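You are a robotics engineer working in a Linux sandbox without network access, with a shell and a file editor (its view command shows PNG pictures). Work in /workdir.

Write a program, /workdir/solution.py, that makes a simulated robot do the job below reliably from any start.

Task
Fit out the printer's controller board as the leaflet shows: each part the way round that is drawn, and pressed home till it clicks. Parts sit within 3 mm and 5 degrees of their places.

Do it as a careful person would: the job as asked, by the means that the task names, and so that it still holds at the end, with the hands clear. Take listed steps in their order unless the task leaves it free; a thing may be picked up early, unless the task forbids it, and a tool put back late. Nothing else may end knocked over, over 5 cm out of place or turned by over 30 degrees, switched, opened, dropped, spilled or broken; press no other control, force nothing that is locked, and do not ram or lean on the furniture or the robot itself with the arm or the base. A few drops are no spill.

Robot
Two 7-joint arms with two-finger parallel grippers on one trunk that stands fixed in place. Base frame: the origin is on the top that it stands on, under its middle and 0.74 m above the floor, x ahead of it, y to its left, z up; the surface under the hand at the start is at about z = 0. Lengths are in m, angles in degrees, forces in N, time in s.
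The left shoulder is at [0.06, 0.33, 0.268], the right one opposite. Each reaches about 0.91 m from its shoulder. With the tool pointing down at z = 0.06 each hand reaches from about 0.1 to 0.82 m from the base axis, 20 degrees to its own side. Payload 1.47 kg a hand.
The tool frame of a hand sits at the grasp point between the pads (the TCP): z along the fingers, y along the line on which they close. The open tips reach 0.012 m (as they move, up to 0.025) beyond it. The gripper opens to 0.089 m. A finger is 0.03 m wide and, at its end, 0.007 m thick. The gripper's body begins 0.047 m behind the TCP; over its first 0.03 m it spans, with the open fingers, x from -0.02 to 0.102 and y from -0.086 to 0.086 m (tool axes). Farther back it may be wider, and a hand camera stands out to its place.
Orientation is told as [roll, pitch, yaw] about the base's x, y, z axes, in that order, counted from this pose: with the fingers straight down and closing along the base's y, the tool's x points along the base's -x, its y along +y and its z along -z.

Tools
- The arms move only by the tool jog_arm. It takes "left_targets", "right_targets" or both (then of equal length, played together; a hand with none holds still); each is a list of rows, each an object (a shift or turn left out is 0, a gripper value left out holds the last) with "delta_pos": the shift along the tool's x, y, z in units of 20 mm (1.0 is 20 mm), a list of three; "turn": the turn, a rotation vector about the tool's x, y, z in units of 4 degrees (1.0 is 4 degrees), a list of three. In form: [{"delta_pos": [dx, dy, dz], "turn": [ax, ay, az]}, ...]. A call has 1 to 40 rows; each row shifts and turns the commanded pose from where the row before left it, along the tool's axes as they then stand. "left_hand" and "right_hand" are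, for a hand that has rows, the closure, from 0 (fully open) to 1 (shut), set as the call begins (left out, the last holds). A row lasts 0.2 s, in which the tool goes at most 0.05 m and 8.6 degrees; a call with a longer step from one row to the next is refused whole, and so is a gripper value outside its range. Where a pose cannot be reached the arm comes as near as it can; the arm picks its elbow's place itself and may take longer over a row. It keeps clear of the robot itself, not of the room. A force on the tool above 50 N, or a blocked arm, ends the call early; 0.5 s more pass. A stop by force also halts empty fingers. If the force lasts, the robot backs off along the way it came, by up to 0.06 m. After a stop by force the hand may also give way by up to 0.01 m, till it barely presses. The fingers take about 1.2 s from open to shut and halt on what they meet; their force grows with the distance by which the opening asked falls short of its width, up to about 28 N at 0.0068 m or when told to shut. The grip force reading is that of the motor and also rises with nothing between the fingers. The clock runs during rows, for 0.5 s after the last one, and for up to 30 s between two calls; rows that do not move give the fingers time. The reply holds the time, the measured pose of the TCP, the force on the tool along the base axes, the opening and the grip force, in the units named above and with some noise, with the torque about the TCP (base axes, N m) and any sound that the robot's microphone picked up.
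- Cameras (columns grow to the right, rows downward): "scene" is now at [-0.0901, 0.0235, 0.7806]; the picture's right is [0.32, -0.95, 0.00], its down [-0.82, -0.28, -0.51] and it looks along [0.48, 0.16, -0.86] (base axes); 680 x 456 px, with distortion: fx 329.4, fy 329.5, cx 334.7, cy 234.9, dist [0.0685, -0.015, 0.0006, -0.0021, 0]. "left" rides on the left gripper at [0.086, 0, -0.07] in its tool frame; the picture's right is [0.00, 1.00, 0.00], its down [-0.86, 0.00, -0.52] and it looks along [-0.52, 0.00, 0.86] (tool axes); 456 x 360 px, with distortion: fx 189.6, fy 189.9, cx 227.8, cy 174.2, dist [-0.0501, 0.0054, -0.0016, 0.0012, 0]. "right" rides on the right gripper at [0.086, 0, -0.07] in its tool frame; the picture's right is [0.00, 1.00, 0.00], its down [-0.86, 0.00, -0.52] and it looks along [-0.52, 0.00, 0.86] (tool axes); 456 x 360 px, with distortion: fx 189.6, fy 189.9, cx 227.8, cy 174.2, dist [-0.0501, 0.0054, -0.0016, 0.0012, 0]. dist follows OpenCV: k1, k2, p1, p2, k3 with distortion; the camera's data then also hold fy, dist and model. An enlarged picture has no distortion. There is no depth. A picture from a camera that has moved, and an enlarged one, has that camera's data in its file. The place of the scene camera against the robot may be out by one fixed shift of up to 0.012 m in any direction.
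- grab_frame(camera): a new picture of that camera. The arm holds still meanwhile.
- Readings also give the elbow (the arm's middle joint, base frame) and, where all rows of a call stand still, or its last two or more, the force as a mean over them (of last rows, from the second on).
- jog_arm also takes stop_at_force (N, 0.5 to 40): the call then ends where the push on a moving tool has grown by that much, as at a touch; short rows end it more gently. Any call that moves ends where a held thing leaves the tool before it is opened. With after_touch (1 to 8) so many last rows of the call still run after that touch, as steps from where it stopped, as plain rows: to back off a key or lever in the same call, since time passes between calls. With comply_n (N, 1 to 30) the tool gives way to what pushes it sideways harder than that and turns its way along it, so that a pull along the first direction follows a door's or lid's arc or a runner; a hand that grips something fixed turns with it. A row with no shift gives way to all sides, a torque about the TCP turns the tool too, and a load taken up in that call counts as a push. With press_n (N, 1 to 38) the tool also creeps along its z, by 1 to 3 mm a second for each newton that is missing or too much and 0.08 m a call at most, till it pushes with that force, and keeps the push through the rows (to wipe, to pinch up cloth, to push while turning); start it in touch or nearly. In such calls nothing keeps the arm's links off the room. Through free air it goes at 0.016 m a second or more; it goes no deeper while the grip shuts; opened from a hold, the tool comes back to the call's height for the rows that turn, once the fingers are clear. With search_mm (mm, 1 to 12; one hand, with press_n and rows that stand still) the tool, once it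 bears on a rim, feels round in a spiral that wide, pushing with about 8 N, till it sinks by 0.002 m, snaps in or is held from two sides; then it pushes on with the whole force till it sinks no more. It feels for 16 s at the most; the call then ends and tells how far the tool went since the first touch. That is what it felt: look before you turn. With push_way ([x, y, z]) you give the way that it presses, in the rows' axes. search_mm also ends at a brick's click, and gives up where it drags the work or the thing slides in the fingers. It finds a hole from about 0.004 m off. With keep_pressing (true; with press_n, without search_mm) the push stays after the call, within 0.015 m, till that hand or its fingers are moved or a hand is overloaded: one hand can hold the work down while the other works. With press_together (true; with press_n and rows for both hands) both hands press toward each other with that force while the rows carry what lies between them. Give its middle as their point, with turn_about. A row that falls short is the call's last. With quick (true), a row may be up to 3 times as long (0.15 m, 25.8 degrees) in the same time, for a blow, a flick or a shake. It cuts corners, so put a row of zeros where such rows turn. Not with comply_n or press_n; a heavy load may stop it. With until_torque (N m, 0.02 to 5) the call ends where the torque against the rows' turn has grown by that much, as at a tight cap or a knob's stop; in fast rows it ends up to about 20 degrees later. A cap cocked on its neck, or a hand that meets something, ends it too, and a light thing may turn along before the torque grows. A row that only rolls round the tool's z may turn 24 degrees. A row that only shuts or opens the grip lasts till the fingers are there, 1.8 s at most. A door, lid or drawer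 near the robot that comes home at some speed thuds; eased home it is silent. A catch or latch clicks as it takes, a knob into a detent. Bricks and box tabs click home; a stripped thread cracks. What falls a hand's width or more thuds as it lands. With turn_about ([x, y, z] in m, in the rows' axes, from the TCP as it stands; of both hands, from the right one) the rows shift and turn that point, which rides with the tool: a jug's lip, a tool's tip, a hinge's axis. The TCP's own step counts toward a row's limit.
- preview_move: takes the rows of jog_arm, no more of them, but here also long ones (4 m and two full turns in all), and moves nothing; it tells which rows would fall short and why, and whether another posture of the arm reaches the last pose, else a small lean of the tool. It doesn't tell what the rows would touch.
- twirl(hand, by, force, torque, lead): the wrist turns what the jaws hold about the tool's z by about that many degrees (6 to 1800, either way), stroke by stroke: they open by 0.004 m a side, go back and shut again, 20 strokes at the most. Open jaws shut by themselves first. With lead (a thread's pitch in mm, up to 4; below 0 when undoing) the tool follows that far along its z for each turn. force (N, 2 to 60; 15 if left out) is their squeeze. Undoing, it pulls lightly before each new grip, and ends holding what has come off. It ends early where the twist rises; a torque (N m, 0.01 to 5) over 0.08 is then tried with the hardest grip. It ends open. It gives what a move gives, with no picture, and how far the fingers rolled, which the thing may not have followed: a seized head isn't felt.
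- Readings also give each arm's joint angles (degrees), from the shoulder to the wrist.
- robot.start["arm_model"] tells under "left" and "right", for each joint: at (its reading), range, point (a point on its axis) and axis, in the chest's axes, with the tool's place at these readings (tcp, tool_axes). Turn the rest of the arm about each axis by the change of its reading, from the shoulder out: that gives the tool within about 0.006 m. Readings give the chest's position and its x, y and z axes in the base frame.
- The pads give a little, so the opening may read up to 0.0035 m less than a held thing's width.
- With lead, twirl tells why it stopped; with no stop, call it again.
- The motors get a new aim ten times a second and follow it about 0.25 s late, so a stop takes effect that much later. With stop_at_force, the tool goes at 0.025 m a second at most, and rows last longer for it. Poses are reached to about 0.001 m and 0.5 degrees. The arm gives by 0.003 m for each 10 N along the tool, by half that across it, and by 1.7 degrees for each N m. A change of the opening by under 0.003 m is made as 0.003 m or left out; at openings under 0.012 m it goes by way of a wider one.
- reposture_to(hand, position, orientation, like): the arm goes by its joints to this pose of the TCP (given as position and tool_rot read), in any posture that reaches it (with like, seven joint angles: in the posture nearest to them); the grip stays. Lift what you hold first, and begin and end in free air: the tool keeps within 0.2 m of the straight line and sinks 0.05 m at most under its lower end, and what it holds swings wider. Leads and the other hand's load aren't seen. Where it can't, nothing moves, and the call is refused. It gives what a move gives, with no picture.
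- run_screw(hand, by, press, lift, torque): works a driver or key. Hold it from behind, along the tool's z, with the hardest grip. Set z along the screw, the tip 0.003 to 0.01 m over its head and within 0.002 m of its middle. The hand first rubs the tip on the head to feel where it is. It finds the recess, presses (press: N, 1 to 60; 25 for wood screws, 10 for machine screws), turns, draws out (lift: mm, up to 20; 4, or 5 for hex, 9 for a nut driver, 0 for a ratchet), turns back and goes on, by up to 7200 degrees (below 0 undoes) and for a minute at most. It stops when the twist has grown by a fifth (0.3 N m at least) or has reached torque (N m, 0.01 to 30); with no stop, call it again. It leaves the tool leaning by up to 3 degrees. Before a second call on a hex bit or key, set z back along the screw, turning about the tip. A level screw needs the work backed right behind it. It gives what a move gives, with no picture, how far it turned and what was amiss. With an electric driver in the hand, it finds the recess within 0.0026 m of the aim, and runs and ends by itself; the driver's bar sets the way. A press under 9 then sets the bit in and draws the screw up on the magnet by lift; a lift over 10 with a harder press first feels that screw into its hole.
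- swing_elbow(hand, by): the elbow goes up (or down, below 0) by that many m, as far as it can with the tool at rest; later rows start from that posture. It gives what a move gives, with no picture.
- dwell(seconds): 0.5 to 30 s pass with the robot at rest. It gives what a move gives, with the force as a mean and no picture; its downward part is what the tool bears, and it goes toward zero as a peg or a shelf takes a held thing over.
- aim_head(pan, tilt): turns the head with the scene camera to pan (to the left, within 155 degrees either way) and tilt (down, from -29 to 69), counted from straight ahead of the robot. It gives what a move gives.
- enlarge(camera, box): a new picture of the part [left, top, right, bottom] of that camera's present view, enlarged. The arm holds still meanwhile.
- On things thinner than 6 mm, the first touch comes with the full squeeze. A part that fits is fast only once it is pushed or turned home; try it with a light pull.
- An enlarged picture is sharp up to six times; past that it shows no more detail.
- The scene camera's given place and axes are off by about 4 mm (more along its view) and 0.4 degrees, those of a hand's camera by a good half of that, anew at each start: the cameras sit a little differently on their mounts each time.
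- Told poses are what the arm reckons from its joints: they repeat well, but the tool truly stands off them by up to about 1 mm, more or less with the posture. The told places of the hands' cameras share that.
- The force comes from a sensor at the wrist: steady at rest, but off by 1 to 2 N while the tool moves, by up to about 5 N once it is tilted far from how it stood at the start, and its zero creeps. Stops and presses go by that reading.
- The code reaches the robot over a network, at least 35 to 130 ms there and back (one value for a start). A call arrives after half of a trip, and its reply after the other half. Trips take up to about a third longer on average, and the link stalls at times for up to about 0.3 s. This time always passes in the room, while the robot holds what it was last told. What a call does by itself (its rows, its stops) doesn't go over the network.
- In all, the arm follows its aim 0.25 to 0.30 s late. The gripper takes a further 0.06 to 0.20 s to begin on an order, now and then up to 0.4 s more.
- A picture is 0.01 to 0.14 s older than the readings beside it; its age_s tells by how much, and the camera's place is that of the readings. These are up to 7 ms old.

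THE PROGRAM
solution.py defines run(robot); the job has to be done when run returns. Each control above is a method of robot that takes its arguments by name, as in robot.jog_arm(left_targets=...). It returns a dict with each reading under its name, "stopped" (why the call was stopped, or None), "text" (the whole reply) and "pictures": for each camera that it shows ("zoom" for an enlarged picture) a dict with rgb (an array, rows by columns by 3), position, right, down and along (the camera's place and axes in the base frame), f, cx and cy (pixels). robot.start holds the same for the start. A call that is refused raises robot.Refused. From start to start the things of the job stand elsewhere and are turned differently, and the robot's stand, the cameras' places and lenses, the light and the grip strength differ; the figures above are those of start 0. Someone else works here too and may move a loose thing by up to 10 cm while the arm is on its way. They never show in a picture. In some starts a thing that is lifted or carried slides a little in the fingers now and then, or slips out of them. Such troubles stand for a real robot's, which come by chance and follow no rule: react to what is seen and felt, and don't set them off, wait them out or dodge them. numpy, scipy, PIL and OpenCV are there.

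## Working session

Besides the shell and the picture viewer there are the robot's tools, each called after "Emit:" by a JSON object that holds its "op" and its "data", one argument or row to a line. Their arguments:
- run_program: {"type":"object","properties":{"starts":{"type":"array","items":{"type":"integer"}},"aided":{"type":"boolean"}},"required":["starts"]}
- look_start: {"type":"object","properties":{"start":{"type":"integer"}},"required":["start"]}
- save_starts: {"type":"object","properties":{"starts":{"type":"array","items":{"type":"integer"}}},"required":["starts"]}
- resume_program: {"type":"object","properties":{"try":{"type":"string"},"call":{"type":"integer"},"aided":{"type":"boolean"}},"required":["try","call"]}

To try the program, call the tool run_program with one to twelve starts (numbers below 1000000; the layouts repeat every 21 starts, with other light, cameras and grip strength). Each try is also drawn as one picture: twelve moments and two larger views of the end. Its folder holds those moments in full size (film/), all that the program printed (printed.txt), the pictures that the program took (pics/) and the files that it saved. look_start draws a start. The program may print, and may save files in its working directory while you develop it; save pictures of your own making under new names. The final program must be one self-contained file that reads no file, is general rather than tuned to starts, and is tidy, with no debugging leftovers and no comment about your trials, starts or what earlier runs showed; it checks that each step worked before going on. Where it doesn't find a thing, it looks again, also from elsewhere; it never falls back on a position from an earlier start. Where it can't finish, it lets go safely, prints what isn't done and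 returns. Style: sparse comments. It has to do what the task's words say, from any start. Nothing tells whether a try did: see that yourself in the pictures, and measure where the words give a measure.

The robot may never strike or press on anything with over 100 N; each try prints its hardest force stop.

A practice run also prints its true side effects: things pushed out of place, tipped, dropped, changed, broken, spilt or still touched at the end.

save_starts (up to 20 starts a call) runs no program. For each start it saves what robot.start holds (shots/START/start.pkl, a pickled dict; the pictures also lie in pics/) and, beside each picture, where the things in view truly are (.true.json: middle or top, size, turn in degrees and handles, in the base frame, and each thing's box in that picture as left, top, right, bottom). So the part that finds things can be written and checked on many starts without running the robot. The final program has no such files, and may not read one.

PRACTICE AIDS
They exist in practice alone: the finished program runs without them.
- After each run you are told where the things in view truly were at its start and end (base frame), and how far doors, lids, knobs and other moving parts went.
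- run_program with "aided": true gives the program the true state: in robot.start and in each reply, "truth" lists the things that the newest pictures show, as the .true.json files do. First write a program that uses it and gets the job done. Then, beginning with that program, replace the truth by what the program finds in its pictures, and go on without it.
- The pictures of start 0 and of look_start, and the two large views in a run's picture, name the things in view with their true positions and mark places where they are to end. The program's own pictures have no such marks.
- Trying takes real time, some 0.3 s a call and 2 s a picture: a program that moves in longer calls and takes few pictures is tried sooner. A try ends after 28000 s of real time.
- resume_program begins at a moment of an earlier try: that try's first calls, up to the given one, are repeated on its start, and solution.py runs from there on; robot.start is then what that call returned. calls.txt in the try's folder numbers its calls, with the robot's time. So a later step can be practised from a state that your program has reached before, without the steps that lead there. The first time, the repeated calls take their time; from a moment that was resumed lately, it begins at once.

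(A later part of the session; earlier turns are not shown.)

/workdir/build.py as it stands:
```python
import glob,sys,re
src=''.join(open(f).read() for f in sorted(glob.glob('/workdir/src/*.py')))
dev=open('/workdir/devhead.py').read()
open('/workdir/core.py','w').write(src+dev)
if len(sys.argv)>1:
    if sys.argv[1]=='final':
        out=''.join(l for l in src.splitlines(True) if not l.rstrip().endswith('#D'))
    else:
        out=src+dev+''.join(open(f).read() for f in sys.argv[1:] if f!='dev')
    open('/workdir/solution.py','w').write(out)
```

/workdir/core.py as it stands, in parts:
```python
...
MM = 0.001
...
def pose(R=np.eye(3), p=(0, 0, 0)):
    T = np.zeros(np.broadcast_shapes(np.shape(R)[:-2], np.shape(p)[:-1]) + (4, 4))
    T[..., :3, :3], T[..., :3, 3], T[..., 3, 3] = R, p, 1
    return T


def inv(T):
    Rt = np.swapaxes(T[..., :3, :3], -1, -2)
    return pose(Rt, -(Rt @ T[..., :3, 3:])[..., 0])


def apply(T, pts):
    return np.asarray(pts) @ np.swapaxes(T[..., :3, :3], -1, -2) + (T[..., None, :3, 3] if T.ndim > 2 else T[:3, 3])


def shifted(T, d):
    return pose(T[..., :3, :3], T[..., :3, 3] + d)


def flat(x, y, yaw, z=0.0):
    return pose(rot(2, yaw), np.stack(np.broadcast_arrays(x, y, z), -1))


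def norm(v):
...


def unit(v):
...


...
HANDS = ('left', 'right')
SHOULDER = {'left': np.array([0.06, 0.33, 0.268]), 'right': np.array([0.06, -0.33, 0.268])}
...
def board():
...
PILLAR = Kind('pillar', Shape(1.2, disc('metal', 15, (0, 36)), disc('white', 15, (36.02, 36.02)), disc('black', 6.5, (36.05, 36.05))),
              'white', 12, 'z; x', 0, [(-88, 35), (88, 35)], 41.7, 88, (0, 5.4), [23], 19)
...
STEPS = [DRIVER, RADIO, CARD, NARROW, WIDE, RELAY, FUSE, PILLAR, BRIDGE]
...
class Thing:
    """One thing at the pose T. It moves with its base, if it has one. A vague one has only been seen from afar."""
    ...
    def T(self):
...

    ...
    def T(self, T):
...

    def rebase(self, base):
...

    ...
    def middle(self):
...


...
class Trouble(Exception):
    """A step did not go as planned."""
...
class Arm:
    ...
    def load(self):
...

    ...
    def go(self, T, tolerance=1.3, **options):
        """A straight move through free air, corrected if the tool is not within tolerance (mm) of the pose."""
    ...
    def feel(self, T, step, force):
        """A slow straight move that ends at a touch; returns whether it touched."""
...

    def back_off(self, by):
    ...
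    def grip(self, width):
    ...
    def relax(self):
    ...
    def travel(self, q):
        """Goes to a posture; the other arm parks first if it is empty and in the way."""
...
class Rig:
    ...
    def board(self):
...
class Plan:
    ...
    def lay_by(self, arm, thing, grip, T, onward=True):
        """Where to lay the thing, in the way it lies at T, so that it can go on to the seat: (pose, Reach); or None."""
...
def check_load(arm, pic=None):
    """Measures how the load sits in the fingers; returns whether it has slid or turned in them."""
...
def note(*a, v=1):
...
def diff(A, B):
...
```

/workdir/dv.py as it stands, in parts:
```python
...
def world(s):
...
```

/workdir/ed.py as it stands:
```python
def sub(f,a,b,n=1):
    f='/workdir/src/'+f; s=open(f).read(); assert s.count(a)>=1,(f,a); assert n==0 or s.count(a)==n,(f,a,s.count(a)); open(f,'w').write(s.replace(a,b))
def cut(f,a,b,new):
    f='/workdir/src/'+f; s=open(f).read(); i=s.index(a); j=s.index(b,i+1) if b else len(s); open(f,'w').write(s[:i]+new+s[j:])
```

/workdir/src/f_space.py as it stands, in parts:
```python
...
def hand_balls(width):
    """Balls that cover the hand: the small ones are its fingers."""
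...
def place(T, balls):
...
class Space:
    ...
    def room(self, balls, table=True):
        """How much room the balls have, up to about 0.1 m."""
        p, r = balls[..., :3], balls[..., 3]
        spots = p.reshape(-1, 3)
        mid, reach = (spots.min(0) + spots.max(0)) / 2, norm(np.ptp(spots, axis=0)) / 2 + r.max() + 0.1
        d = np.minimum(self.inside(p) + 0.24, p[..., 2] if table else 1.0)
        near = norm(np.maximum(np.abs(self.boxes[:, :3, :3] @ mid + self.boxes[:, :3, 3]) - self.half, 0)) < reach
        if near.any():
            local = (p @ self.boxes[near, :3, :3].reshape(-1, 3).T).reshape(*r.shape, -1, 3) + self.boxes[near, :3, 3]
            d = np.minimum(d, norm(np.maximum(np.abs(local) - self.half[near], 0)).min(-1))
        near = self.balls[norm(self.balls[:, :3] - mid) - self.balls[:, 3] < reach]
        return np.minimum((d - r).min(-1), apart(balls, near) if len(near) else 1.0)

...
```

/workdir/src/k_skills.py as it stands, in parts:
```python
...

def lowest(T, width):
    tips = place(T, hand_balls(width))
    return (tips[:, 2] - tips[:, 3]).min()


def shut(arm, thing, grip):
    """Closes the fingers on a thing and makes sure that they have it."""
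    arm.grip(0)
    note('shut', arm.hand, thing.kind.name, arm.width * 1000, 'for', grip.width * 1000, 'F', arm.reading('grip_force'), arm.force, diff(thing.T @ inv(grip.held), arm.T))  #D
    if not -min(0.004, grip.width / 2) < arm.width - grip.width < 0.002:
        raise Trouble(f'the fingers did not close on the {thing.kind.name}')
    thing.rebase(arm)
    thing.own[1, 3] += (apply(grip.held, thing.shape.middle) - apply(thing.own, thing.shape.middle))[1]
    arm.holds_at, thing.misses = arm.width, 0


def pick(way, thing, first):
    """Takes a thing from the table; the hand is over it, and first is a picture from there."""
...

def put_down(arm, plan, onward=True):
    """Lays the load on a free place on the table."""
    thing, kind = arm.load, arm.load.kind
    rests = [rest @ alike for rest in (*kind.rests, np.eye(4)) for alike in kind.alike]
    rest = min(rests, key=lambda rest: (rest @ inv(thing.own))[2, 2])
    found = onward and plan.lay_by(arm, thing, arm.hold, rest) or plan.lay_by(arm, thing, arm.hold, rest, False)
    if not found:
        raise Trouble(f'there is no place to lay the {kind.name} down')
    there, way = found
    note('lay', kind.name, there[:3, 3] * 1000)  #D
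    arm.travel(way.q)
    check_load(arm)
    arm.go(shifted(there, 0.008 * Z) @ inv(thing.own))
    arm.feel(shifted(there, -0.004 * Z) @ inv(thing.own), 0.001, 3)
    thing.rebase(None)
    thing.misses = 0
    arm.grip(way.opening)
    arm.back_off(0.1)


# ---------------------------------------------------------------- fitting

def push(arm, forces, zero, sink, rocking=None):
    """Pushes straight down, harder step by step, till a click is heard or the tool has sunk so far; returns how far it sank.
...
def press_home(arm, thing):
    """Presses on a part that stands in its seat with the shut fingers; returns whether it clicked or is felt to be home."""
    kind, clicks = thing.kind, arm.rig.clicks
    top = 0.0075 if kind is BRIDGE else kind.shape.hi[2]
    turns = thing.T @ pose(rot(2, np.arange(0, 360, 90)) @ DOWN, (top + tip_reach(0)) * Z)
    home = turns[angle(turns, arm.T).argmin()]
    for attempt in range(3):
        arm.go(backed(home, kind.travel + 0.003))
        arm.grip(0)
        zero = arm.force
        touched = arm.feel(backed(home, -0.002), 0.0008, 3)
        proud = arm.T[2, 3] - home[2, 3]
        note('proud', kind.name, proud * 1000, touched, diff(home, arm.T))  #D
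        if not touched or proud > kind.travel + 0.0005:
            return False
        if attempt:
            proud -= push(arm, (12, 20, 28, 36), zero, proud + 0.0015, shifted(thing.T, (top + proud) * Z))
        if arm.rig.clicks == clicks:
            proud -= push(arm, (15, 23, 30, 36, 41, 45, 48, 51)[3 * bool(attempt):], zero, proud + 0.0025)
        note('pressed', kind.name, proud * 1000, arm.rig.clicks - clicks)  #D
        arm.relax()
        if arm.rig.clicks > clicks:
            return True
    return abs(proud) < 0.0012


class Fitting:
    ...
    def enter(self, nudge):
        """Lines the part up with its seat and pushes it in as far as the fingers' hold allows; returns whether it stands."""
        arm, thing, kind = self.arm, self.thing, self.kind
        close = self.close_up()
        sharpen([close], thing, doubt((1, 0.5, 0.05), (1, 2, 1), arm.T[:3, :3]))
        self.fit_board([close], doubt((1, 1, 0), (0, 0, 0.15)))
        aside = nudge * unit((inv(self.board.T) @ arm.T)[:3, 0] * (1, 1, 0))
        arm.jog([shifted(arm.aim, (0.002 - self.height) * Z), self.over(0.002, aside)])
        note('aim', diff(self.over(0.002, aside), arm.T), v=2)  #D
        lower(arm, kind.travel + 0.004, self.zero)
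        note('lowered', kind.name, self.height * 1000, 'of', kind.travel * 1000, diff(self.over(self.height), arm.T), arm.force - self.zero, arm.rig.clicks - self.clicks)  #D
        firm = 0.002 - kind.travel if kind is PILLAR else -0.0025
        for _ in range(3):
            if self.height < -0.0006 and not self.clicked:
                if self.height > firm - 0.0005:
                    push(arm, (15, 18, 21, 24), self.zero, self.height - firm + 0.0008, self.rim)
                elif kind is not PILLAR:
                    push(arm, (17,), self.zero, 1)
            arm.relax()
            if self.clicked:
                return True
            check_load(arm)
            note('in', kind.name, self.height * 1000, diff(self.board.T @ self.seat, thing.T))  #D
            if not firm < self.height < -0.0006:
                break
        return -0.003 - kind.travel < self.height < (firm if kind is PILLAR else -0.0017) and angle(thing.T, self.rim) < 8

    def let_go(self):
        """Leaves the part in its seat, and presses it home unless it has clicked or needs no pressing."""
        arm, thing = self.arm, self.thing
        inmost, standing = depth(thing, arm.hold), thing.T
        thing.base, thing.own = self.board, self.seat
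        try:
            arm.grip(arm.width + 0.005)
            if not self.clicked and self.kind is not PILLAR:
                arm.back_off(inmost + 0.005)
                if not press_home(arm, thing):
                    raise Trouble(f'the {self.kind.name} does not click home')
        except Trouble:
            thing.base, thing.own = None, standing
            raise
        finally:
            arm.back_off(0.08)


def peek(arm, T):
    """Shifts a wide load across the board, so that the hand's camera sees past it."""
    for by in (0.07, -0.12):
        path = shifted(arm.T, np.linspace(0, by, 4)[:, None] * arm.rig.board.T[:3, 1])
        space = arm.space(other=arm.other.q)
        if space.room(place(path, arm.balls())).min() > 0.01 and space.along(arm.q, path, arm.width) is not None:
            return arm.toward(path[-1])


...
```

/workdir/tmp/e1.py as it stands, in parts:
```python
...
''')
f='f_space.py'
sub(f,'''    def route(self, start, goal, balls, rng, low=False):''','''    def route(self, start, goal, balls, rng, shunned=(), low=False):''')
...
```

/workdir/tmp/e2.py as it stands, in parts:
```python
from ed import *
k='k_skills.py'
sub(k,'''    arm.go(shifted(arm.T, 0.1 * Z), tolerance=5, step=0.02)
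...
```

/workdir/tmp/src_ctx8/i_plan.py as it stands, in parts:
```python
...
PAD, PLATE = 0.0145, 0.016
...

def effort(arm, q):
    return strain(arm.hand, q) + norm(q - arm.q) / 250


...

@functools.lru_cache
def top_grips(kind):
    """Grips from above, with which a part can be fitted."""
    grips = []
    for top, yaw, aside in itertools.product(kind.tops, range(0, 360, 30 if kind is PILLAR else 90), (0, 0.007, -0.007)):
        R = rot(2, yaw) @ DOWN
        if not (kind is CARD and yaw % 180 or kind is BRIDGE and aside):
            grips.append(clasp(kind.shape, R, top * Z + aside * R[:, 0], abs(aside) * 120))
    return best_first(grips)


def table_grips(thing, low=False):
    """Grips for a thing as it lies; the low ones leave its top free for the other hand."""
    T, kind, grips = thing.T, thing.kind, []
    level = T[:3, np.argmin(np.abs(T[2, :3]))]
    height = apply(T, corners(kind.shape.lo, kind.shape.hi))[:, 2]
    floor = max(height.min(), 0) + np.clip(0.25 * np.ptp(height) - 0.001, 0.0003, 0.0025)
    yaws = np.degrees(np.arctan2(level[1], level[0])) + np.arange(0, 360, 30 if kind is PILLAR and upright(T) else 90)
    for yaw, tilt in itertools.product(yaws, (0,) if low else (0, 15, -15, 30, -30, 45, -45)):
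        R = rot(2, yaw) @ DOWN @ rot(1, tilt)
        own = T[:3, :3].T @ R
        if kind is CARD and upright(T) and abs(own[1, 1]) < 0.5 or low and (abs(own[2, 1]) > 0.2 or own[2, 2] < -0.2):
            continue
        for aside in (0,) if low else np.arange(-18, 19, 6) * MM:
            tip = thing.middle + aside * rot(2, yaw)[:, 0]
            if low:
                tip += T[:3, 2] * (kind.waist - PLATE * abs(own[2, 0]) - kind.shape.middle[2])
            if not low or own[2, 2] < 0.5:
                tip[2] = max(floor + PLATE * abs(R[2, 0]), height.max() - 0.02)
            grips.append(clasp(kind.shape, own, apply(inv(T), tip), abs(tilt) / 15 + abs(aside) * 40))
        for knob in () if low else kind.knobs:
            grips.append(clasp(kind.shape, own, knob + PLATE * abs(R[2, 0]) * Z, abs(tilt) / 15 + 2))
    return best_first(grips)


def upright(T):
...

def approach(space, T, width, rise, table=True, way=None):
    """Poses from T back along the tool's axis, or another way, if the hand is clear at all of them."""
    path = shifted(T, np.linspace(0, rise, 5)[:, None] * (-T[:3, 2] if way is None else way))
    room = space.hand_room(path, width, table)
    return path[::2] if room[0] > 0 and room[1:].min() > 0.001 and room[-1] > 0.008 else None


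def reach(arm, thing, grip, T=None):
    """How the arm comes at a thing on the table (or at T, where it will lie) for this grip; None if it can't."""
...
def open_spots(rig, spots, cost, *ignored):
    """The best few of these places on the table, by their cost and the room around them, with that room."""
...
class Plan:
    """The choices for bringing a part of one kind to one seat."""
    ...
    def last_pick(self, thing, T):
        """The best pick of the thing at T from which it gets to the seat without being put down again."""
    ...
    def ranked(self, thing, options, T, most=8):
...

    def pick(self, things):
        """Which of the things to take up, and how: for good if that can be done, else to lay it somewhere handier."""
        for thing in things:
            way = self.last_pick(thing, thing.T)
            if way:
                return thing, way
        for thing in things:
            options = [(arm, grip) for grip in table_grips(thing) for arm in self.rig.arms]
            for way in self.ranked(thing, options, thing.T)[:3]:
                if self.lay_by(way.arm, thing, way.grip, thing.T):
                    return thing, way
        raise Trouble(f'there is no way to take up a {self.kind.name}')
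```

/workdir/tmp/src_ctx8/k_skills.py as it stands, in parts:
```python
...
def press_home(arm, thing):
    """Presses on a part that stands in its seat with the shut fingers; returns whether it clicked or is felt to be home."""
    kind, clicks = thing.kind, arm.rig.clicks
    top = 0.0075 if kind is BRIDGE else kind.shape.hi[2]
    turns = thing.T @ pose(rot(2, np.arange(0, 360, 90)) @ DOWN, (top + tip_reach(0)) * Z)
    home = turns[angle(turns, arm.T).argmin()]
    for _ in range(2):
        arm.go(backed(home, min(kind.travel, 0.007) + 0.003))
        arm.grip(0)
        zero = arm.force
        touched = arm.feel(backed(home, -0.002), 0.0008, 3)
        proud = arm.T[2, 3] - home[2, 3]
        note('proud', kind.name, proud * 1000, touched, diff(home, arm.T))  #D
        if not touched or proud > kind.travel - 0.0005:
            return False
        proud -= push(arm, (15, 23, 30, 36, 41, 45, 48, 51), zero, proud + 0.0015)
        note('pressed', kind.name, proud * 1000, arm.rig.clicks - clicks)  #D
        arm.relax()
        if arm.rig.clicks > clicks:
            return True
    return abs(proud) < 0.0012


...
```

```bash
cd /workdir && cat > tmp/e3.py <<'EOF'
from ed import *
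k='k_skills.py'
cut(k,'        firm = 0.002 - kind.travel','    def let_go(self):','''        for _ in range(3):
            if not self.clicked and kind is not PILLAR and self.height < -0.6 * MM:
                if self.height > -3 * MM:
                    push(arm, (15, 18, 21, 24), self.zero, self.height + 3.3 * MM, self.rim)
                else:
                    push(arm, (17,), self.zero, 1)
            arm.relax()
            if self.clicked:
                return True
            check_load(arm)
            note('in', kind.name, self.height * 1000, diff(self.board.T @ self.seat, thing.T))  #D
            if not -2.5 * MM < self.height < -0.6 * MM:
                break
        enough = 3 * MM - kind.travel if kind is PILLAR else -1.7 * MM
        return -3 * MM - kind.travel < self.height < enough and thing.T[2, 2] > (0.9995 if kind.large else 0.99)

''')
sub(k,'proud > kind.travel + 0.0005','proud > kind.travel - 0.0005')
sub(k,'def peek(arm, T):','def peek(arm):')
sub(k,'peek(arm, T)','peek(arm)')
cut(k,'def put_down(arm, plan, onward=True):','# ---------------------------------------------------------------- fitting','''def put_down(arm, plan, onward=True):
    """Lays the load on a free place on the table."""
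    thing, kind = arm.load, arm.load.kind
    found = onward and plan.lay_by(arm, thing, arm.hold) or plan.lay_by(arm, thing, arm.hold, False)
    if not found:
        raise Trouble(f'there is no place to lay the {kind.name} down')
    there, way = found
    note('lay', kind.name, there[:3, 3] * 1000, 'up', there[2, :3], 'tool', (there @ inv(thing.own))[2, 2])  #D
    tool = there @ inv(thing.own)
    arm.travel(way.q)
    check_load(arm)
    low = min(lowest(tool, arm.width), apply(tool @ thing.own, thing.shape.edges[:, :3])[:, 2].min())
    arm.go(shifted(tool, (0.008 - low) * Z), tolerance=3)
    arm.feel(shifted(tool, (-0.006 - low) * Z), 0.001, 3)
    thing.rebase(None)
    thing.misses = 0
    arm.grip(way.opening)
    arm.back_off(0.1)


''')
EOF
python tmp/e3.py; grep -n "lay_by" src/*.py; cat dv.py | head -70
```

```text
src/i_plan.py:180:    def lay_by(self, arm, thing, grip, T, onward=True):
src/i_plan.py:202:                if self.lay_by(way.arm, thing, way.grip, thing.T):
src/k_skills.py:113:    found = onward and plan.lay_by(arm, thing, arm.hold) or plan.lay_by(arm, thing, arm.hold, False)
from core import *
import pickle,time
core_quiet=1
def mk(p):
    R=Rotation.from_matrix(np.array([p['right'],p['down'],p['along']]).T).as_matrix()
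    return Picture(np.ascontiguousarray(p['rgb']),p['f'],(p['cx'],p['cy']),pose(R,p['position']),{},np.zeros((0,4)))
def draw(pic,items,centre=None,half=0.022,size=330,text=None):
    if centre is None: centre=apply(items[0][1],items[0][0].middle)
    c=pic.project(centre); k=size/(2*half/pic.pixel(centre))
    M=np.array([[k,0,size/2-k*c[0]],[0,k,size/2-k*c[1]]])
    im=cv2.warpAffine(np.ascontiguousarray(pic.rgb[...,::-1]),M,(size,size),flags=cv2.INTER_CUBIC)
    for sh,T in items:
        pts,uv,n,l=pic.outline(sh,T); ok=pic.shows(pts)
        for p in uv[ok]*k+M[:,2]: cv2.circle(im,tuple(np.round(p*16).astype(int)),12,(255,0,255),-1,cv2.LINE_AA,4)
    if text: cv2.putText(im,text,(3,14),0,0.45,(0,255,255),1,cv2.LINE_AA)
    return im
def sheet(ims,name,cols=4):
    ims=list(ims)
    while len(ims)%cols: ims.append(np.zeros_like(ims[0]))
    cv2.imwrite(name,np.vstack([np.hstack(ims[i:i+cols]) for i in range(0,len(ims),cols)]),[1,90])
def survey(s):
    o=pickle.load(open(f'runs/012_start{s}/o.pkl','rb'))
    seen={}
    for r in o:
        for t in r['truth']: seen[(t['name'],tuple(t['centre']))]=t
    pic=stitch([mk(r['pictures']['zoom']) for r in o[1:10]])
    pic.balls=np.vstack([np.array(FOOT+MAST[:4])*MM]+[b for h in HANDS for b in (column_balls(h),arm_balls(h,np.array([-105,0,0,105,0,75,0.])))])
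    return pic,list(seen.values())
KINDS={k.name:k for k in STEPS+[BOARD,HOLDER,LEAFLET]}
NM={'motor driver':'driver','blue fuse':'fuse','yellow relay':'relay','radio module':'radio','memory card':'card','controller board':'board'}
import glob,json,core
def unkeep(f):
    d=pickle.load(open(f,'rb'))
    bl={i:((getattr(getattr(core,n),'shape',BARE_HOLDER) if isinstance(n,str) else fingers(n)),T) for i,(n,T) in enumerate(d['blockers'])}
    return Picture(cv2.imdecode(d['rgb'],1),d['f'],d['centre'],d['T'],bl,d['balls']),d
def truth(s):
    th={}
    for f in glob.glob(f'shots/{s%21}/pics/*.true.json'):
        for t in json.load(open(f))['things']: th[(t['name'],tuple(t['centre']))]=dict(t,name=NM.get(t['name'],t['name']))
    return list(th.values())
def overview(s):
    f=sorted(glob.glob(f'runs/*_start{s}/k*_overview.pkl'))
    return unkeep(f[-1])[0] if f else survey(s)[0]
class FakeRig(Rig):
    def __init__(self): self.things=[]

class FakeRobot:
    def __init__(self,s): self.start=pickle.load(open(f'shots/{s%21}/start.pkl','rb'))
def world(s):
    rig=Rig(FakeRobot(s)); rig.things=[Thing(KINDS[n],T) for n,T in pickle.load(open(f'tmp/world{s}.pkl','rb'))]
    tr=truth(s); off=[x for x in tr if x['name']=='board'][0]['centre']-rig.all(BOARD)[0].middle
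    pic=overview(s); pic.blockers={t:(t.shape,t.T) for t in rig.things}; rig.bare=bare_places(rig,pic)
    for t in rig.things:
        t.T=shifted(t.T,off*(1,1,0)); r=min(t.kind.rests+[CARD_SLOT]*(t.kind is CARD),key=lambda r:norm(r[2,:3]-t.T[2,:3])); t.T[2,3]=r[2,3]
    for x in tr:
        K=KINDS.get(x['name'])
        if K and missing(rig,K) and not any(norm((t.middle-x['centre'])[:2])<0.025 for t in rig.things): rig.things.append(Thing(K,flat(*x['centre'][:2],x['yaw'])@K.usual[0]))
    for a in rig.arms: setq(a,PARK)
    return rig
def setq(a,q):
    T=forward(a.hand,q); a.rig.read.update({a.hand+'_joint angles':q,a.hand+'_position':T[:3,3],a.hand+'_tool_rot':Rotation.from_matrix(T[:3,:3]@DOWN).as_euler('xyz',degrees=True),a.hand+'_width':0.03})
import os
if 'SHOW' not in os.environ: core.show=core.keep=lambda *a,**k:None
os.environ.setdefault('LOG','tmp/dv.log')
```

```bash
cd /workdir && cat > tmp/e4.py <<'EOF'
from ed import *
p='i_plan.py'
cut(p,'    def lay_by(self, arm','    def pick(self, things):','''    def lay_by(self, arm, thing, grip, onward=True):
        """Where to lay the thing, held in this grip, so that it can go on to the seat: (pose, Reach); or None."""
        spots = self.rig.bare
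        far = np.array([norm((spots - SHOULDER[hand])[:, :2]) for hand in HANDS])
        cost = 0.15 * norm(spots - 0.36 * X) + 0.5 * np.maximum(far.max(0) - 0.58, 0.28 - far.min(0)).clip(0)
        spots = [spot for spot, room in open_spots(self.rig, spots, cost, thing) if room > 0.02 + thing.shape.radius]
        for (rest, freed), spot in itertools.product(layings(self.kind, grip, onward)[:2], spots):
            for turn in flat(spot[0], spot[1], self.rig.rng.permutation(np.arange(0, 360, 45))):
                way = reach(arm, thing, grip, turn @ freed)
                if way and (not onward or self.last_pick(thing, turn @ rest)):
                    return turn @ freed, way
        return None

''')
sub(p,'''            options = [(arm, grip) for grip in table_grips(thing) for arm in self.rig.arms]
''','''            options = [(arm, grip) for grip in table_grips(thing) if layings(self.kind, grip) for arm in self.rig.arms]
''')
sub(p,'self.lay_by(way.arm, thing, way.grip, thing.T)','self.lay_by(way.arm, thing, way.grip)')
sub(p,'''def approach(space''','''@functools.lru_cache
def stands(kind):
    """The ways in which a part can be laid down, each with whether it can then be taken up for good."""
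    rests = [rest @ alike for rest in kind.rests for alike in kind.alike]
    return [(rest, upright(rest) or bool(table_grips(Thing(kind, rest), low=True))) for rest in rests]


def layings(kind, grip, onward=True):
    """The ways (rest, pose when let go) to lay a part down from this grip. It may be let go a little askew or high."""
    ways = []
    for rest in (rest for rest, handy in stands(kind) if handy or not onward):
        down = (rest @ inv(grip.held))[:3, 2]
        lean, mid = np.degrees(np.arccos(np.clip(-down[2], -1, 1))), apply(rest, kind.shape.middle)
        askew = Rotation.from_rotvec(unit(np.cross(Z, down)) * np.clip(lean - 40, 0, 20), degrees=True).as_matrix()
        freed = pose(askew, mid) @ shifted(rest, -mid)
        drop = max(-lowest(freed @ inv(grip.held), grip.width + 0.008), 0)
        if lean < 62 and drop < 0.007:
            ways.append((lean + drop / MM, rest, shifted(freed, drop * Z)))
    return [way[1:] for way in sorted(ways, key=lambda way: way[0])]


def approach(space''')
k='k_skills.py'
cut(k,'def lowest(T, width):','def shut(','')
sub(p,'''def effort(arm, q):''','''def lowest(T, width):
    hand = place(T, hand_balls(width))
    return (hand[:, 2] - hand[:, 3]).min()


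def effort(arm, q):''')
f='f_space.py'
sub(f,'''        """How much room the balls have, up to about 0.1 m."""''','''        """How much room the balls have, up to about 0.1 m; without table, the small ones may touch that."""''')
sub(f,'p[..., 2] if table else 1.0)','np.where(table | (r > 0.01), p[..., 2], 1.0))')
EOF
python tmp/e4.py; python build.py; cat > t30.py <<'EOF'
import sys,warnings
from dv import *
rig=world(int(sys.argv[1]) if len(sys.argv)>1 else 3)
for a in rig.arms: a.aim=a.T
rig.extent=rig.area
spot=open_spots(rig,rig.bare,0.15*norm(rig.bare-0.36*X))[0][0]; print(spot)
for K in STEPS[:-1]:
    for rest in K.rests:
        out=[]
        for yaw in (20,140):
            th=Thing(K,flat(*spot[:2],yaw)@rest); rig.things.append(th)
            t0=time.time(); plan=Plan(rig,K,K.seats[0])
            try:
                way=plan.last_pick(th,th.T); r='direct'
                if not way:
                    _,way=plan.pick([th]); T,w=plan.lay_by(way.arm,th,way.grip); r='lay up=%s lean %.0f->%.0f'%(np.round(T[2,:3],1),np.degrees(np.arccos(-(th.T@inv(way.grip.held))[2,2].clip(-1,1))),np.degrees(np.arccos(-(T@inv(way.grip.held))[2,2].clip(-1,1))))
                r+=' w%.1f c%.1f'%(way.grip.width*1000,way.grip.cost)
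            except Trouble as e: r='NONE'
            out.append(r+' %.0fs'%(time.time()-t0)); rig.things.remove(th)
        print(K.name,np.round(rest[2,:3]).astype(int),len(table_grips(th,True)),len(table_grips(th)),out,flush=True)
EOF
OMP_NUM_THREADS=1 timeout 550 python t30.py 2>&1 | cut -c1-220
```

```text
[ 0.295 -0.175  0.   ]
driver [1 0 0] 2 136 ['direct w20.4 c1.7 0s', 'direct w20.4 c1.7 0s']
driver [-1  0  0] 2 136 ['direct w20.4 c3.5 0s', 'direct w20.4 c1.7 0s']
driver [0 0 1] 0 170 ['direct w13.0 c0.6 0s', 'direct w13.0 c0.6 0s']
driver [0 1 0] 2 180 ['direct w15.2 c1.7 0s', 'direct w15.2 c1.7 0s']
driver [ 0 -1  0] 2 166 ['direct w15.2 c1.7 0s', 'direct w15.2 c1.7 0s']
/workdir/core.py:1552: UserWarning: Optimal rotation is not uniquely or poorly defined for the given sets of vectors.
  R = Rotation.align_vectors(aims, [grip.held[2, :3], -Z])[0].as_matrix()
driver [ 0  0 -1] 4 176 ['lay up=[ 0.  0. -1.] lean 0->0 w15.2 c0.0 18s', 'lay up=[ 0.  0. -1.] lean 0->0 w15.2 c0.0 5s']
radio [0 0 1] 0 152 ['direct w14.9 c1.6 0s', 'direct w14.9 c1.6 0s']
radio [1 0 0] 0 138 ['lay up=[ 0.3 -0.9  0. ] lean 30->40 w15.2 c2.7 1s', 'lay up=[ 0.3 -0.9  0. ] lean 30->40 w15.2 c2.7 1s']
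radio [-1  0  0] 0 138 ['lay up=[-0.3 -0.9  0. ] lean 30->40 w15.2 c2.7 1s', 'lay up=[-0.3 -0.9  0. ] lean 30->40 w15.2 c2.7 1s']
radio [ 0  0 -1] 4 130 ['lay up=[ 0.  0. -1.] lean 0->0 w17.9 c0.9 11s', 'direct w20.3 c2.8 2s']
radio [ 0 -1  0] 2 164 ['direct w17.7 c2.9 0s', 'direct w17.7 c2.9 0s']
card [0 1 0] 2 28 ['direct w24.0 c1.8 0s', 'direct w24.0 c1.8 0s']
card [ 0 -1  0] 2 28 ['direct w24.0 c1.8 0s', 'direct w24.0 c1.8 0s']
narrow terminal [0 1 0] 2 142 ['direct w16.1 c2.5 1s', 'direct w16.1 c2.5 1s']
narrow terminal [0 0 1] 0 172 ['direct w16.1 c1.3 1s', 'direct w14.0 c1.3 1s']
narrow terminal [1 0 0] 2 146 ['direct w14.0 c2.4 1s', 'direct w14.0 c2.4 1s']
narrow terminal [ 0  0 -1] 4 160 ['lay up=[ 0.  0. -1.] lean 0->0 w16.1 c0.1 23s', 'direct w14.0 c2.2 1s']
wide terminal [0 1 0] 2 154 ['direct w31.4 c2.2 0s', 'direct w31.4 c2.2 0s']
wide terminal [0 0 1] 0 184 ['direct w31.4 c1.0 0s', 'direct w31.4 c1.0 0s']
wide terminal [1 0 0] 2 166 ['direct w14.0 c2.1 0s', 'direct w14.0 c2.1 0s']
wide terminal [ 0  0 -1] 4 176 ['lay up=[ 0.  0. -1.] lean 0->0 w31.4 c0.2 5s', 'lay up=[ 0.  0. -1.] lean 0->0 w14.0 c2.0 5s']
relay [1 0 0] 2 150 ['direct w23.0 c1.8 1s', 'direct w23.0 c1.8 1s']
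relay [0 0 1] 0 184 ['direct w15.3 c0.8 1s', 'direct w15.3 c0.8 1s']
relay [0 1 0] 2 168 ['direct w15.3 c1.6 1s', 'direct w15.3 c1.6 1s']
relay [ 0  0 -1] 4 184 ['lay up=[ 0.  0. -1.] lean 0->0 w15.3 c0.1 15s', 'lay up=[ 0.  0. -1.] lean 0->0 w23.0 c0.1 69s']
fuse [1 0 0] 2 46 ['direct w18.5 c3.2 2s', 'direct w18.5 c3.2 2s']
fuse [0 1 0] 2 140 ['direct w4.0 c2.6 2s', 'direct w4.0 c2.6 2s']
fuse [ 0  0 -1] 4 148 ['lay up=[ 0.  0. -1.] lean 0->0 w4.0 c0.3 43s', 'lay up=[ 0.  0. -1.] lean 0->0 w4.0 c0.3 129s']
pillar [0 0 1] 0 486 ['direct w15.0 c0.9 1s', 'direct w15.0 c0.9 1s']
pillar [1 0 0] 2 152 ['direct w15.0 c1.5 1s', 'direct w15.0 c1.5 1s']
```

```bash
cd /workdir && cat > tmp/e5.py <<'EOF'
from ed import *
p='i_plan.py'
sub(p,'''            R = Rotation.align_vectors(aims, [grip.held[2, :3], -Z])[0].as_matrix()
''','''            R = Rotation.align_vectors([*aims, Z], [grip.held[2, :3], -Z, grip.held[0, :3]], (1, 1, 0.01))[0].as_matrix()
''')
sub(p,'''upright(rest) or bool(table_grips(Thing(kind, rest), low=True)))''','''upright(rest) or rest[2, 2] > -0.5 and bool(table_grips(Thing(kind, rest), low=True)))''')
sub(p,'''each with whether it can then be taken up for good.''','''each with whether it is then easily taken up for good.''')
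EOF
python tmp/e5.py; python build.py; sed -i 's/    for rest in K.rests:/    for rest in [r for r in K.rests if r[2,2]<-0.5 or K is RADIO]:/; s/for yaw in (20,140)/for yaw in (20,140,260)/' t30.py; OMP_NUM_THREADS=1 timeout 550 python t30.py 2>&1 | cut -c1-220 & OMP_NUM_THREADS=1 timeout 550 python t30.py 12 2>&1 | cut -c1-220 > tmp/o.txt; wait; cat tmp/o.txt
```

```text
[ 0.295 -0.175  0.   ]
Traceback (most recent call last):
  File "/workdir/t30.py", line 16, in <module>
    _,way=plan.pick([th]); T,w=plan.lay_by(way.arm,th,way.grip); r='lay up=%s lean %.0f->%.0f'%(np.round(T[2,:3],1),np.degrees(np.arccos(-(th.T@inv(way.grip.held))[2,2].clip(-1,1))),np.degrees(np.arccos(-(T@inv(way.grip.
                           ^^^
TypeError: cannot unpack non-iterable NoneType object
[ 0.355 -0.19   0.   ]
driver [ 0  0 -1] 4 176 ['lay up=[-0.  -0.9 -0.3] lean 30->40 w15.2 c2.2 2s', 'lay up=[ 0.  -0.9 -0.3] lean 30->40 w15.2 c2.2 2s', 'lay up=[ 0.   0.9 -0.3] lean 30->40 w15.2 c2.2 2s']
radio [0 0 1] 0 152 ['direct w14.6 c1.3 0s', 'direct w14.9 c1.3 0s', 'direct w14.9 c1.3 0s']
radio [1 0 0] 0 138 ['lay up=[ 0.3 -0.9  0. ] lean 30->40 w15.2 c3.0 1s', 'NONE 0s', 'lay up=[ 0.3 -0.9  0. ] lean 30->40 w15.2 c2.7 1s']
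radio [-1  0  0] 0 138 ['lay up=[-0.3 -0.9  0. ] lean 30->40 w15.2 c3.0 1s', 'lay up=[-0.3  0.   0.9] lean 30->40 w28.0 c2.9 1s', 'lay up=[-0.3 -0.9  0. ] lean 30->40 w15.2 c2.7 1s']
radio [ 0  0 -1] 4 130 ['lay up=[-0.  -0.9 -0.3] lean 30->40 w17.9 c3.1 2s', 'lay up=[ 0.  -0.9 -0.3] lean 30->40 w17.9 c3.1 2s', 'NONE 2s']
radio [ 0 -1  0] 2 164 ['direct w17.7 c2.7 0s', 'direct w17.7 c2.7 0s', 'direct w17.7 c2.7 0s']
narrow terminal [ 0  0 -1] 4 160 ['lay up=[ 0.  -0.9 -0.3] lean 30->40 w16.1 c2.7 2s', 'lay up=[ 0.9  0.  -0.3] lean 30->40 w14.0 c2.7 2s', 'lay up=[ 0.   0.9 -0.3] lean 30->40 w16.1 c2.7 2s']
wide terminal [ 0  0 -1] 4 176 ['lay up=[-0.9 -0.  -0.3] lean 30->40 w14.0 c2.3 3s', 'lay up=[ 0.9  0.  -0.3] lean 30->40 w14.0 c2.3 2s', 'lay up=[ 0.9  0.  -0.3] lean 30->40 w14.0 c2.3 3s']
relay [ 0  0 -1] 4 184 ['lay up=[ 0.  -0.9 -0.3] lean 30->40 w15.3 c2.0 2s', 'lay up=[ 0.9  0.  -0.3] lean 30->40 w23.0 c2.0 2s', 'lay up=[ 0.   0.9 -0.3] lean 30->40 w15.3 c2.0 3s']
fuse [ 0  0 -1] 4 148 ['lay up=[ 0.  -0.9 -0.3] lean 30->40 w4.0 c2.6 3s', 'lay up=[ 0.  -0.9 -0.3] lean 30->40 w4.0 c2.6 3s', 'lay up=[ 0.   0.9 -0.3] lean 30->40 w4.0 c2.6 3s']
```

```bash
cd /workdir && cat > tmp/e6.py <<'EOF'
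from ed import *
p='i_plan.py'
sub(p,'''low and (abs(own[2, 1]) > 0.2 or own[2, 2] < -0.2):''','''low and abs(own[2, 0]) < 0.9:''')
sub(p,'''                tip += T[:3, 2] * (kind.waist - PLATE * abs(own[2, 0]) - kind.shape.middle[2])
            if not low or own[2, 2] < 0.5:
                tip[2] = max(''','''                tip += T[:3, 2] * (kind.waist - PLATE - kind.shape.middle[2])
            tip[2] = max(''')
sub(p,'''upright(rest) or rest[2, 2] > -0.5 and bool(''','''upright(rest) or bool(''')
sub(p,'''each with whether it is then easily taken up for good.''','''each with whether it can then be taken up for good.''')
sub(p,'''self.ranked(thing, options, thing.T)[:3]:''','''self.ranked(thing, options, thing.T):''')
EOF
python tmp/e6.py; python build.py; sed -i 's/_,way=plan.pick(\[th\]); T,w=plan.lay_by(way.arm,th,way.grip);/_,way=plan.pick([th]); T,w=plan.lay_by(way.arm,th,way.grip) or plan.lay_by(way.arm,th,way.grip) or (np.eye(4)*0,0);/' t30.py;  OMP_NUM_THREADS=1 timeout 550 python t30.py 2>&1 | cut -c1-220 & OMP_NUM_THREADS=1 timeout 550 python t30.py 12 2>&1 | cut -c1-220 > tmp/o.txt; wait; cat tmp/o.txt
```

```text
[ 0.295 -0.175  0.   ]
driver [ 0  0 -1] 0 176 ['lay up=[-0.  -0.9 -0.3] lean 30->40 w15.2 c2.2 1s', 'lay up=[ 0.  -0.9 -0.3] lean 30->40 w15.2 c2.3 1s', 'lay up=[ 0.   0.9 -0.3] lean 30->40 w15.2 c2.2 1s']
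radio [0 0 1] 0 152 ['direct w14.9 c1.6 0s', 'direct w14.9 c1.6 0s', 'direct w14.9 c1.6 0s']
radio [1 0 0] 0 138 ['lay up=[ 0.3 -0.9  0. ] lean 30->40 w15.2 c2.7 1s', 'lay up=[ 0.3 -0.9  0. ] lean 30->40 w15.2 c2.7 1s', 'lay up=[ 0.3 -0.9  0. ] lean 30->40 w15.2 c2.7 1s']
radio [-1  0  0] 0 138 ['lay up=[-0.3 -0.9  0. ] lean 30->40 w15.2 c2.7 1s', 'lay up=[-0.3 -0.9  0. ] lean 30->40 w15.2 c2.7 1s', 'lay up=[-0.3 -0.9  0. ] lean 30->40 w15.2 c2.7 1s']
radio [ 0  0 -1] 0 130 ['lay up=[-0.  -0.9 -0.3] lean 30->40 w16.6 c3.1 1s', 'lay up=[ 0.  -0.9 -0.3] lean 30->40 w17.9 c3.1 1s', 'NONE 0s']
radio [ 0 -1  0] 2 164 ['direct w17.7 c2.9 0s', 'direct w17.7 c2.9 0s', 'direct w17.7 c2.9 0s']
narrow terminal [ 0  0 -1] 0 160 ['lay up=[ 0.  -0.9 -0.3] lean 30->40 w16.1 c2.7 2s', 'lay up=[ 0.9  0.  -0.3] lean 30->40 w14.0 c2.7 2s', 'lay up=[-0.9 -0.  -0.3] lean 30->40 w14.0 c2.7 2s']
wide terminal [ 0  0 -1] 0 176 ['lay up=[ 0.  -0.9 -0.3] lean 30->40 w31.4 c2.7 2s', 'lay up=[ 0.9  0.  -0.3] lean 30->40 w14.0 c2.3 1s', 'lay up=[-0.9 -0.  -0.3] lean 30->40 w14.0 c2.3 1s']
relay [ 0  0 -1] 0 184 ['lay up=[ 0.  -0.9 -0.3] lean 30->40 w15.3 c2.0 1s', 'lay up=[ 0.9  0.  -0.3] lean 30->40 w23.0 c2.0 2s', 'lay up=[-0.9 -0.  -0.3] lean 30->40 w23.0 c2.0 1s']
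fuse [ 0  0 -1] 0 148 ['lay up=[ 0.   0.9 -0.3] lean 30->40 w4.0 c2.6 2s', 'lay up=[ 0.  -0.9 -0.3] lean 30->40 w4.0 c2.6 3s', 'lay up=[ 0.   0.9 -0.3] lean 30->40 w4.0 c2.6 2s']
[ 0.355 -0.19   0.   ]
driver [ 0  0 -1] 0 176 ['lay up=[-0.  -0.9 -0.3] lean 30->40 w15.2 c2.2 1s', 'lay up=[ 0.  -0.9 -0.3] lean 30->40 w15.2 c2.2 1s', 'lay up=[ 0.   0.9 -0.3] lean 30->40 w15.2 c2.2 1s']
radio [0 0 1] 0 152 ['direct w14.6 c1.3 0s', 'direct w14.9 c1.3 0s', 'direct w14.9 c1.3 0s']
radio [1 0 0] 0 138 ['lay up=[ 0.3 -0.9  0. ] lean 30->40 w15.2 c3.0 1s', 'NONE 0s', 'lay up=[ 0.3 -0.9  0. ] lean 30->40 w15.2 c2.7 1s']
radio [-1  0  0] 0 138 ['lay up=[-0.3 -0.9  0. ] lean 30->40 w15.2 c3.0 1s', 'lay up=[-0.3  0.   0.9] lean 30->40 w28.0 c2.9 1s', 'lay up=[-0.3 -0.9  0. ] lean 30->40 w15.2 c2.7 1s']
radio [ 0  0 -1] 0 130 ['lay up=[-0.  -0.9 -0.3] lean 30->40 w17.9 c3.1 1s', 'lay up=[ 0.  -0.9 -0.3] lean 30->40 w17.9 c3.1 1s', 'NONE 0s']
radio [ 0 -1  0] 2 164 ['direct w17.7 c2.7 0s', 'direct w17.7 c2.7 0s', 'direct w17.7 c2.7 0s']
narrow terminal [ 0  0 -1] 0 160 ['lay up=[ 0.  -0.9 -0.3] lean 30->40 w16.1 c2.7 1s', 'lay up=[ 0.9  0.  -0.3] lean 30->40 w14.0 c2.7 1s', 'lay up=[ 0.   0.9 -0.3] lean 30->40 w16.1 c2.7 1s']
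wide terminal [ 0  0 -1] 0 176 ['lay up=[-0.9 -0.  -0.3] lean 30->40 w14.0 c2.3 1s', 'lay up=[ 0.9  0.  -0.3] lean 30->40 w14.0 c2.3 1s', 'lay up=[ 0.9  0.  -0.3] lean 30->40 w14.0 c2.3 1s']
relay [ 0  0 -1] 0 184 ['lay up=[ 0.  -0.9 -0.3] lean 30->40 w15.3 c2.0 1s', 'lay up=[ 0.9  0.  -0.3] lean 30->40 w23.0 c2.0 1s', 'lay up=[ 0.   0.9 -0.3] lean 30->40 w15.3 c2.0 1s']
fuse [ 0  0 -1] 0 148 ['lay up=[ 0.  -0.9 -0.3] lean 30->40 w4.0 c2.6 1s', 'lay up=[ 0.  -0.9 -0.3] lean 30->40 w4.0 c2.6 1s', 'lay up=[ 0.   0.9 -0.3] lean 30->40 w4.0 c2.6 1s']
```

```bash
cd /workdir && cat > tmp/e7.py <<'EOF'
from ed import *
p='i_plan.py'
cut(p,'''        for thing in things:
            options = [(arm, grip) for grip in table_grips(thing) if''','''        raise Trouble(f'there is no way to take up''','''        for onward, thing in itertools.product((True, False), things):
            options = [(arm, grip) for grip in table_grips(thing) if layings(self.kind, grip, onward) for arm in self.rig.arms]
            for way in self.ranked(thing, options, thing.T):
                if self.lay_by(way.arm, thing, way.grip, onward):
                    return thing, way
''')
EOF
python tmp/e7.py; python build.py; for f in runs/023_*/log.txt; do grep -n "slipped out" $f | cut -d: -f1 | while read n; do echo "## $f"; head -$n $f | grep -v " fit \| held \|again\| aim \| meet " | tail -6 | cut -c1-170; done; done
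```

```text
## runs/023_start0/log.txt
846s c539 FITTED wide terminal [('wide terminal', [0.34, 0.318, 0.054], 119.0, 0)] [341.1 318.5 54.4] 119.19
846s c539 == relay 0 real 2269
846s c539 way relay [115.8 64.9 7.4] right open 35.01 23.01 tilt 0.00
    . 850s c540 rep r [77.1 -3.1 3.5 137.4 0.3 45.7 34.8] off 0.54 [127.0 76.3 132.7]
856s c545 shut right relay 22.80 for 23.01 F [28.4] [-2.0 -0.7 0.3] [0.2 -0.2 -0.2 -0.1 -0.0 0.1]
861s c548 TROUBLE the relay slipped out of the fingers
## runs/023_start0/log.txt
    . 864s c549 rep r [70.5 -18.7 0.9 145.6 -3.3 28.2 -16.0] off 1.99 [206.6 94.5 227.0]
    . 866s c556 find relay 1.52 [276.1 110.7 7.6] 1 False
866s c556 way relay [276.1 110.7 7.6] right open 35.00 23.00 tilt 0.00
    . 870s c557 rep r [67.3 10.0 -1.6 121.3 0.4 48.7 76.4] off 2.77 [260.4 113.7 132.7]
876s c562 shut right relay 22.80 for 23.00 F [27.8] [-2.0 -0.7 0.1] [-0.4 0.1 0.2 0.1 -0.0 -0.2]
881s c565 TROUBLE the relay slipped out of the fingers
## runs/023_start10/log.txt
    . 569s c404 rep l [27.6 -11.4 -17.5 88.3 -4.8 101.5 47.4] off 1.70 [453.6 291.9 469.5]
    . 570s c405 rep l [20.0 -12.0 0.0 40.0 0.0 150.0 47.4] off 0.40 [217.3 272.8 660.3]
    . 572s c406 rep r [37.8 10.0 -0.2 64.4 -0.9 104.6 56.4] off 7.61 [451.9 -33.0 468.9]
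    . 574s c407 rep r [52.1 31.7 1.2 89.4 -0.7 58.9 19.9] off 1.22 [425.6 155.6 132.8]
579s c412 shut right narrow terminal 16.40 for 16.14 F [27.7] [0.0 0.3 0.2] [-0.1 -0.1 -0.5 -0.0 -0.0 -0.1]
584s c415 TROUBLE the narrow terminal slipped out of the fingers
## runs/023_start17/log.txt
    . 305s c204 rep r [46.7 5.8 -1.9 67.6 0.8 105.7 26.1] off 0.30 [388.5 3.0 480.8]
    . 306s c205 rep r [20.0 -12.0 0.0 40.0 0.0 150.0 26.1] off 2.00 [217.3 -272.8 660.3]
    . 309s c206 rep l [14.8 5.1 -2.9 72.1 1.7 101.8 76.7] off 0.67 [523.4 223.1 461.6]
    . 311s c207 rep l [10.6 22.5 -6.0 103.7 2.9 53.9 80.9] off 0.33 [616.2 279.1 132.8]
317s c212 shut left driver 20.50 for 20.40 F [27.9] [0.1 0.0 0.3] [0.2 -0.1 0.1 -0.2 -0.0 -0.2]
321s c215 TROUBLE the driver slipped out of the fingers
## runs/023_start18/log.txt
    . 186s c113 rep l [26.1 -18.7 2.5 144.2 -8.3 61.1 -67.0] off 1.36 [361.4 197.6 174.9]
    . 188s c114 rep l [45.7 -6.5 8.1 138.3 -7.2 45.3 -121.3] off 0.13 [319.3 5.9 152.3]
196s c119 way driver [340.1 5.0 7.4] left open 25.00 13.00 tilt 0.15
    . 198s c120 rep l [37.4 -1.4 11.5 134.1 0.4 47.1 -131.5] off 6.35 [339.9 8.8 139.9]
203s c125 shut left driver 12.80 for 13.00 F [28.3] [-0.2 -0.1 0.7] [-0.7 -0.2 0.0 0.2 -0.1 0.1]
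205s c126 TROUBLE the driver slipped out of the fingers
## runs/023_start18/log.txt
    . 856s c575 push 12 [1.0 -0.5 9.7] -0.50 0
856s c575 lowered radio -0.79 of 6.20 [-0.0 0.1 -0.0 -0.1 0.2 0.2] [1.0 -0.5 9.7] 0
859s c578 in radio -0.63 [-0.1 -0.0 5.6 -0.3 0.1 -0.2]
860s c579 TROUBLE the radio does not go in
862s c580 lay radio [323.5 -218.5 0.0]
865s c581 TROUBLE the radio slipped out of the fingers
## runs/023_start2/log.txt
379s c254 way radio [428.6 31.8 7.6] left open 26.60 14.60 tilt 0.03
    . 381s c255 rep r [45.6 -13.5 -18.1 93.4 29.9 95.1 82.4] off 0.70 [362.5 -45.9 499.5]
    . 383s c256 rep r [20.0 -12.0 0.0 40.0 0.0 150.0 82.4] off 1.80 [217.3 -272.8 660.3]
    . 384s c257 rep l [36.2 6.9 3.1 123.8 -0.5 49.3 75.2] off 0.80 [426.8 30.6 141.2]
390s c262 shut left radio 15.00 for 14.60 F [27.9] [-0.4 -0.2 -0.6] [0.2 -0.3 -0.5 -0.2 -0.0 -0.1]
394s c265 TROUBLE the radio slipped out of the fingers
## runs/023_start3/log.txt
    . 186s c116 rep r [40.2 18.8 1.0 46.5 -0.9 114.0 -74.1] off 2.90 [441.0 -3.6 496.3]
    . 188s c117 rep r [20.0 -12.0 0.0 40.0 0.0 150.0 -74.1] off 0.60 [217.3 -272.8 660.3]
    . 190s c118 rep l [4.0 -2.7 -4.6 83.0 0.9 98.8 -56.9] off 0.92 [503.0 331.0 451.8]
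    . 192s c119 rep l [-10.9 6.6 -9.8 125.9 1.5 47.6 6.6] off 6.05 [497.1 493.5 132.8]
198s c124 shut left driver 20.00 for 20.40 F [27.9] [-0.1 -0.1 0.3] [0.2 0.2 -0.5 0.1 -0.2 -0.2]
200s c125 TROUBLE the driver slipped out of the fingers
## runs/023_start7/log.txt
115s c69 FITTED driver [('motor driver', [0.43, 0.256, 0.056], -135.0, 0)] [430.6 255.3 55.8] -135.45
115s c69 == driver 1 real 451
115s c69 way driver [337.0 396.5 7.6] left open 32.40 20.40 tilt 0.00
    . 118s c70 rep l [-11.9 -26.3 -3.7 158.8 -2.2 47.5 37.0] off 0.22 [347.5 409.4 132.7]
124s c75 shut left driver 19.90 for 20.40 F [28.3] [0.3 -0.1 0.1] [0.5 -0.3 0.5 0.1 0.1 0.0]
126s c76 TROUBLE the driver slipped out of the fingers
## runs/023_start7/log.txt
    . 546s c380 push 9 [-0.8 -1.8 10.0] 0.00 0
    . 547s c381 push 12 [-0.2 -0.8 11.9] -0.20 0
547s c381 lowered radio -0.70 of 6.20 [-1.5 0.2 0.1 0.0 -0.2 0.0] [-0.2 -0.8 11.9] 0
549s c384 in radio -0.59 [-0.2 -2.4 5.6 -0.1 0.3 -0.1]
551s c385 TROUBLE the radio does not go in
552s c386 while withdrawing the radio slipped out of the fingers
```

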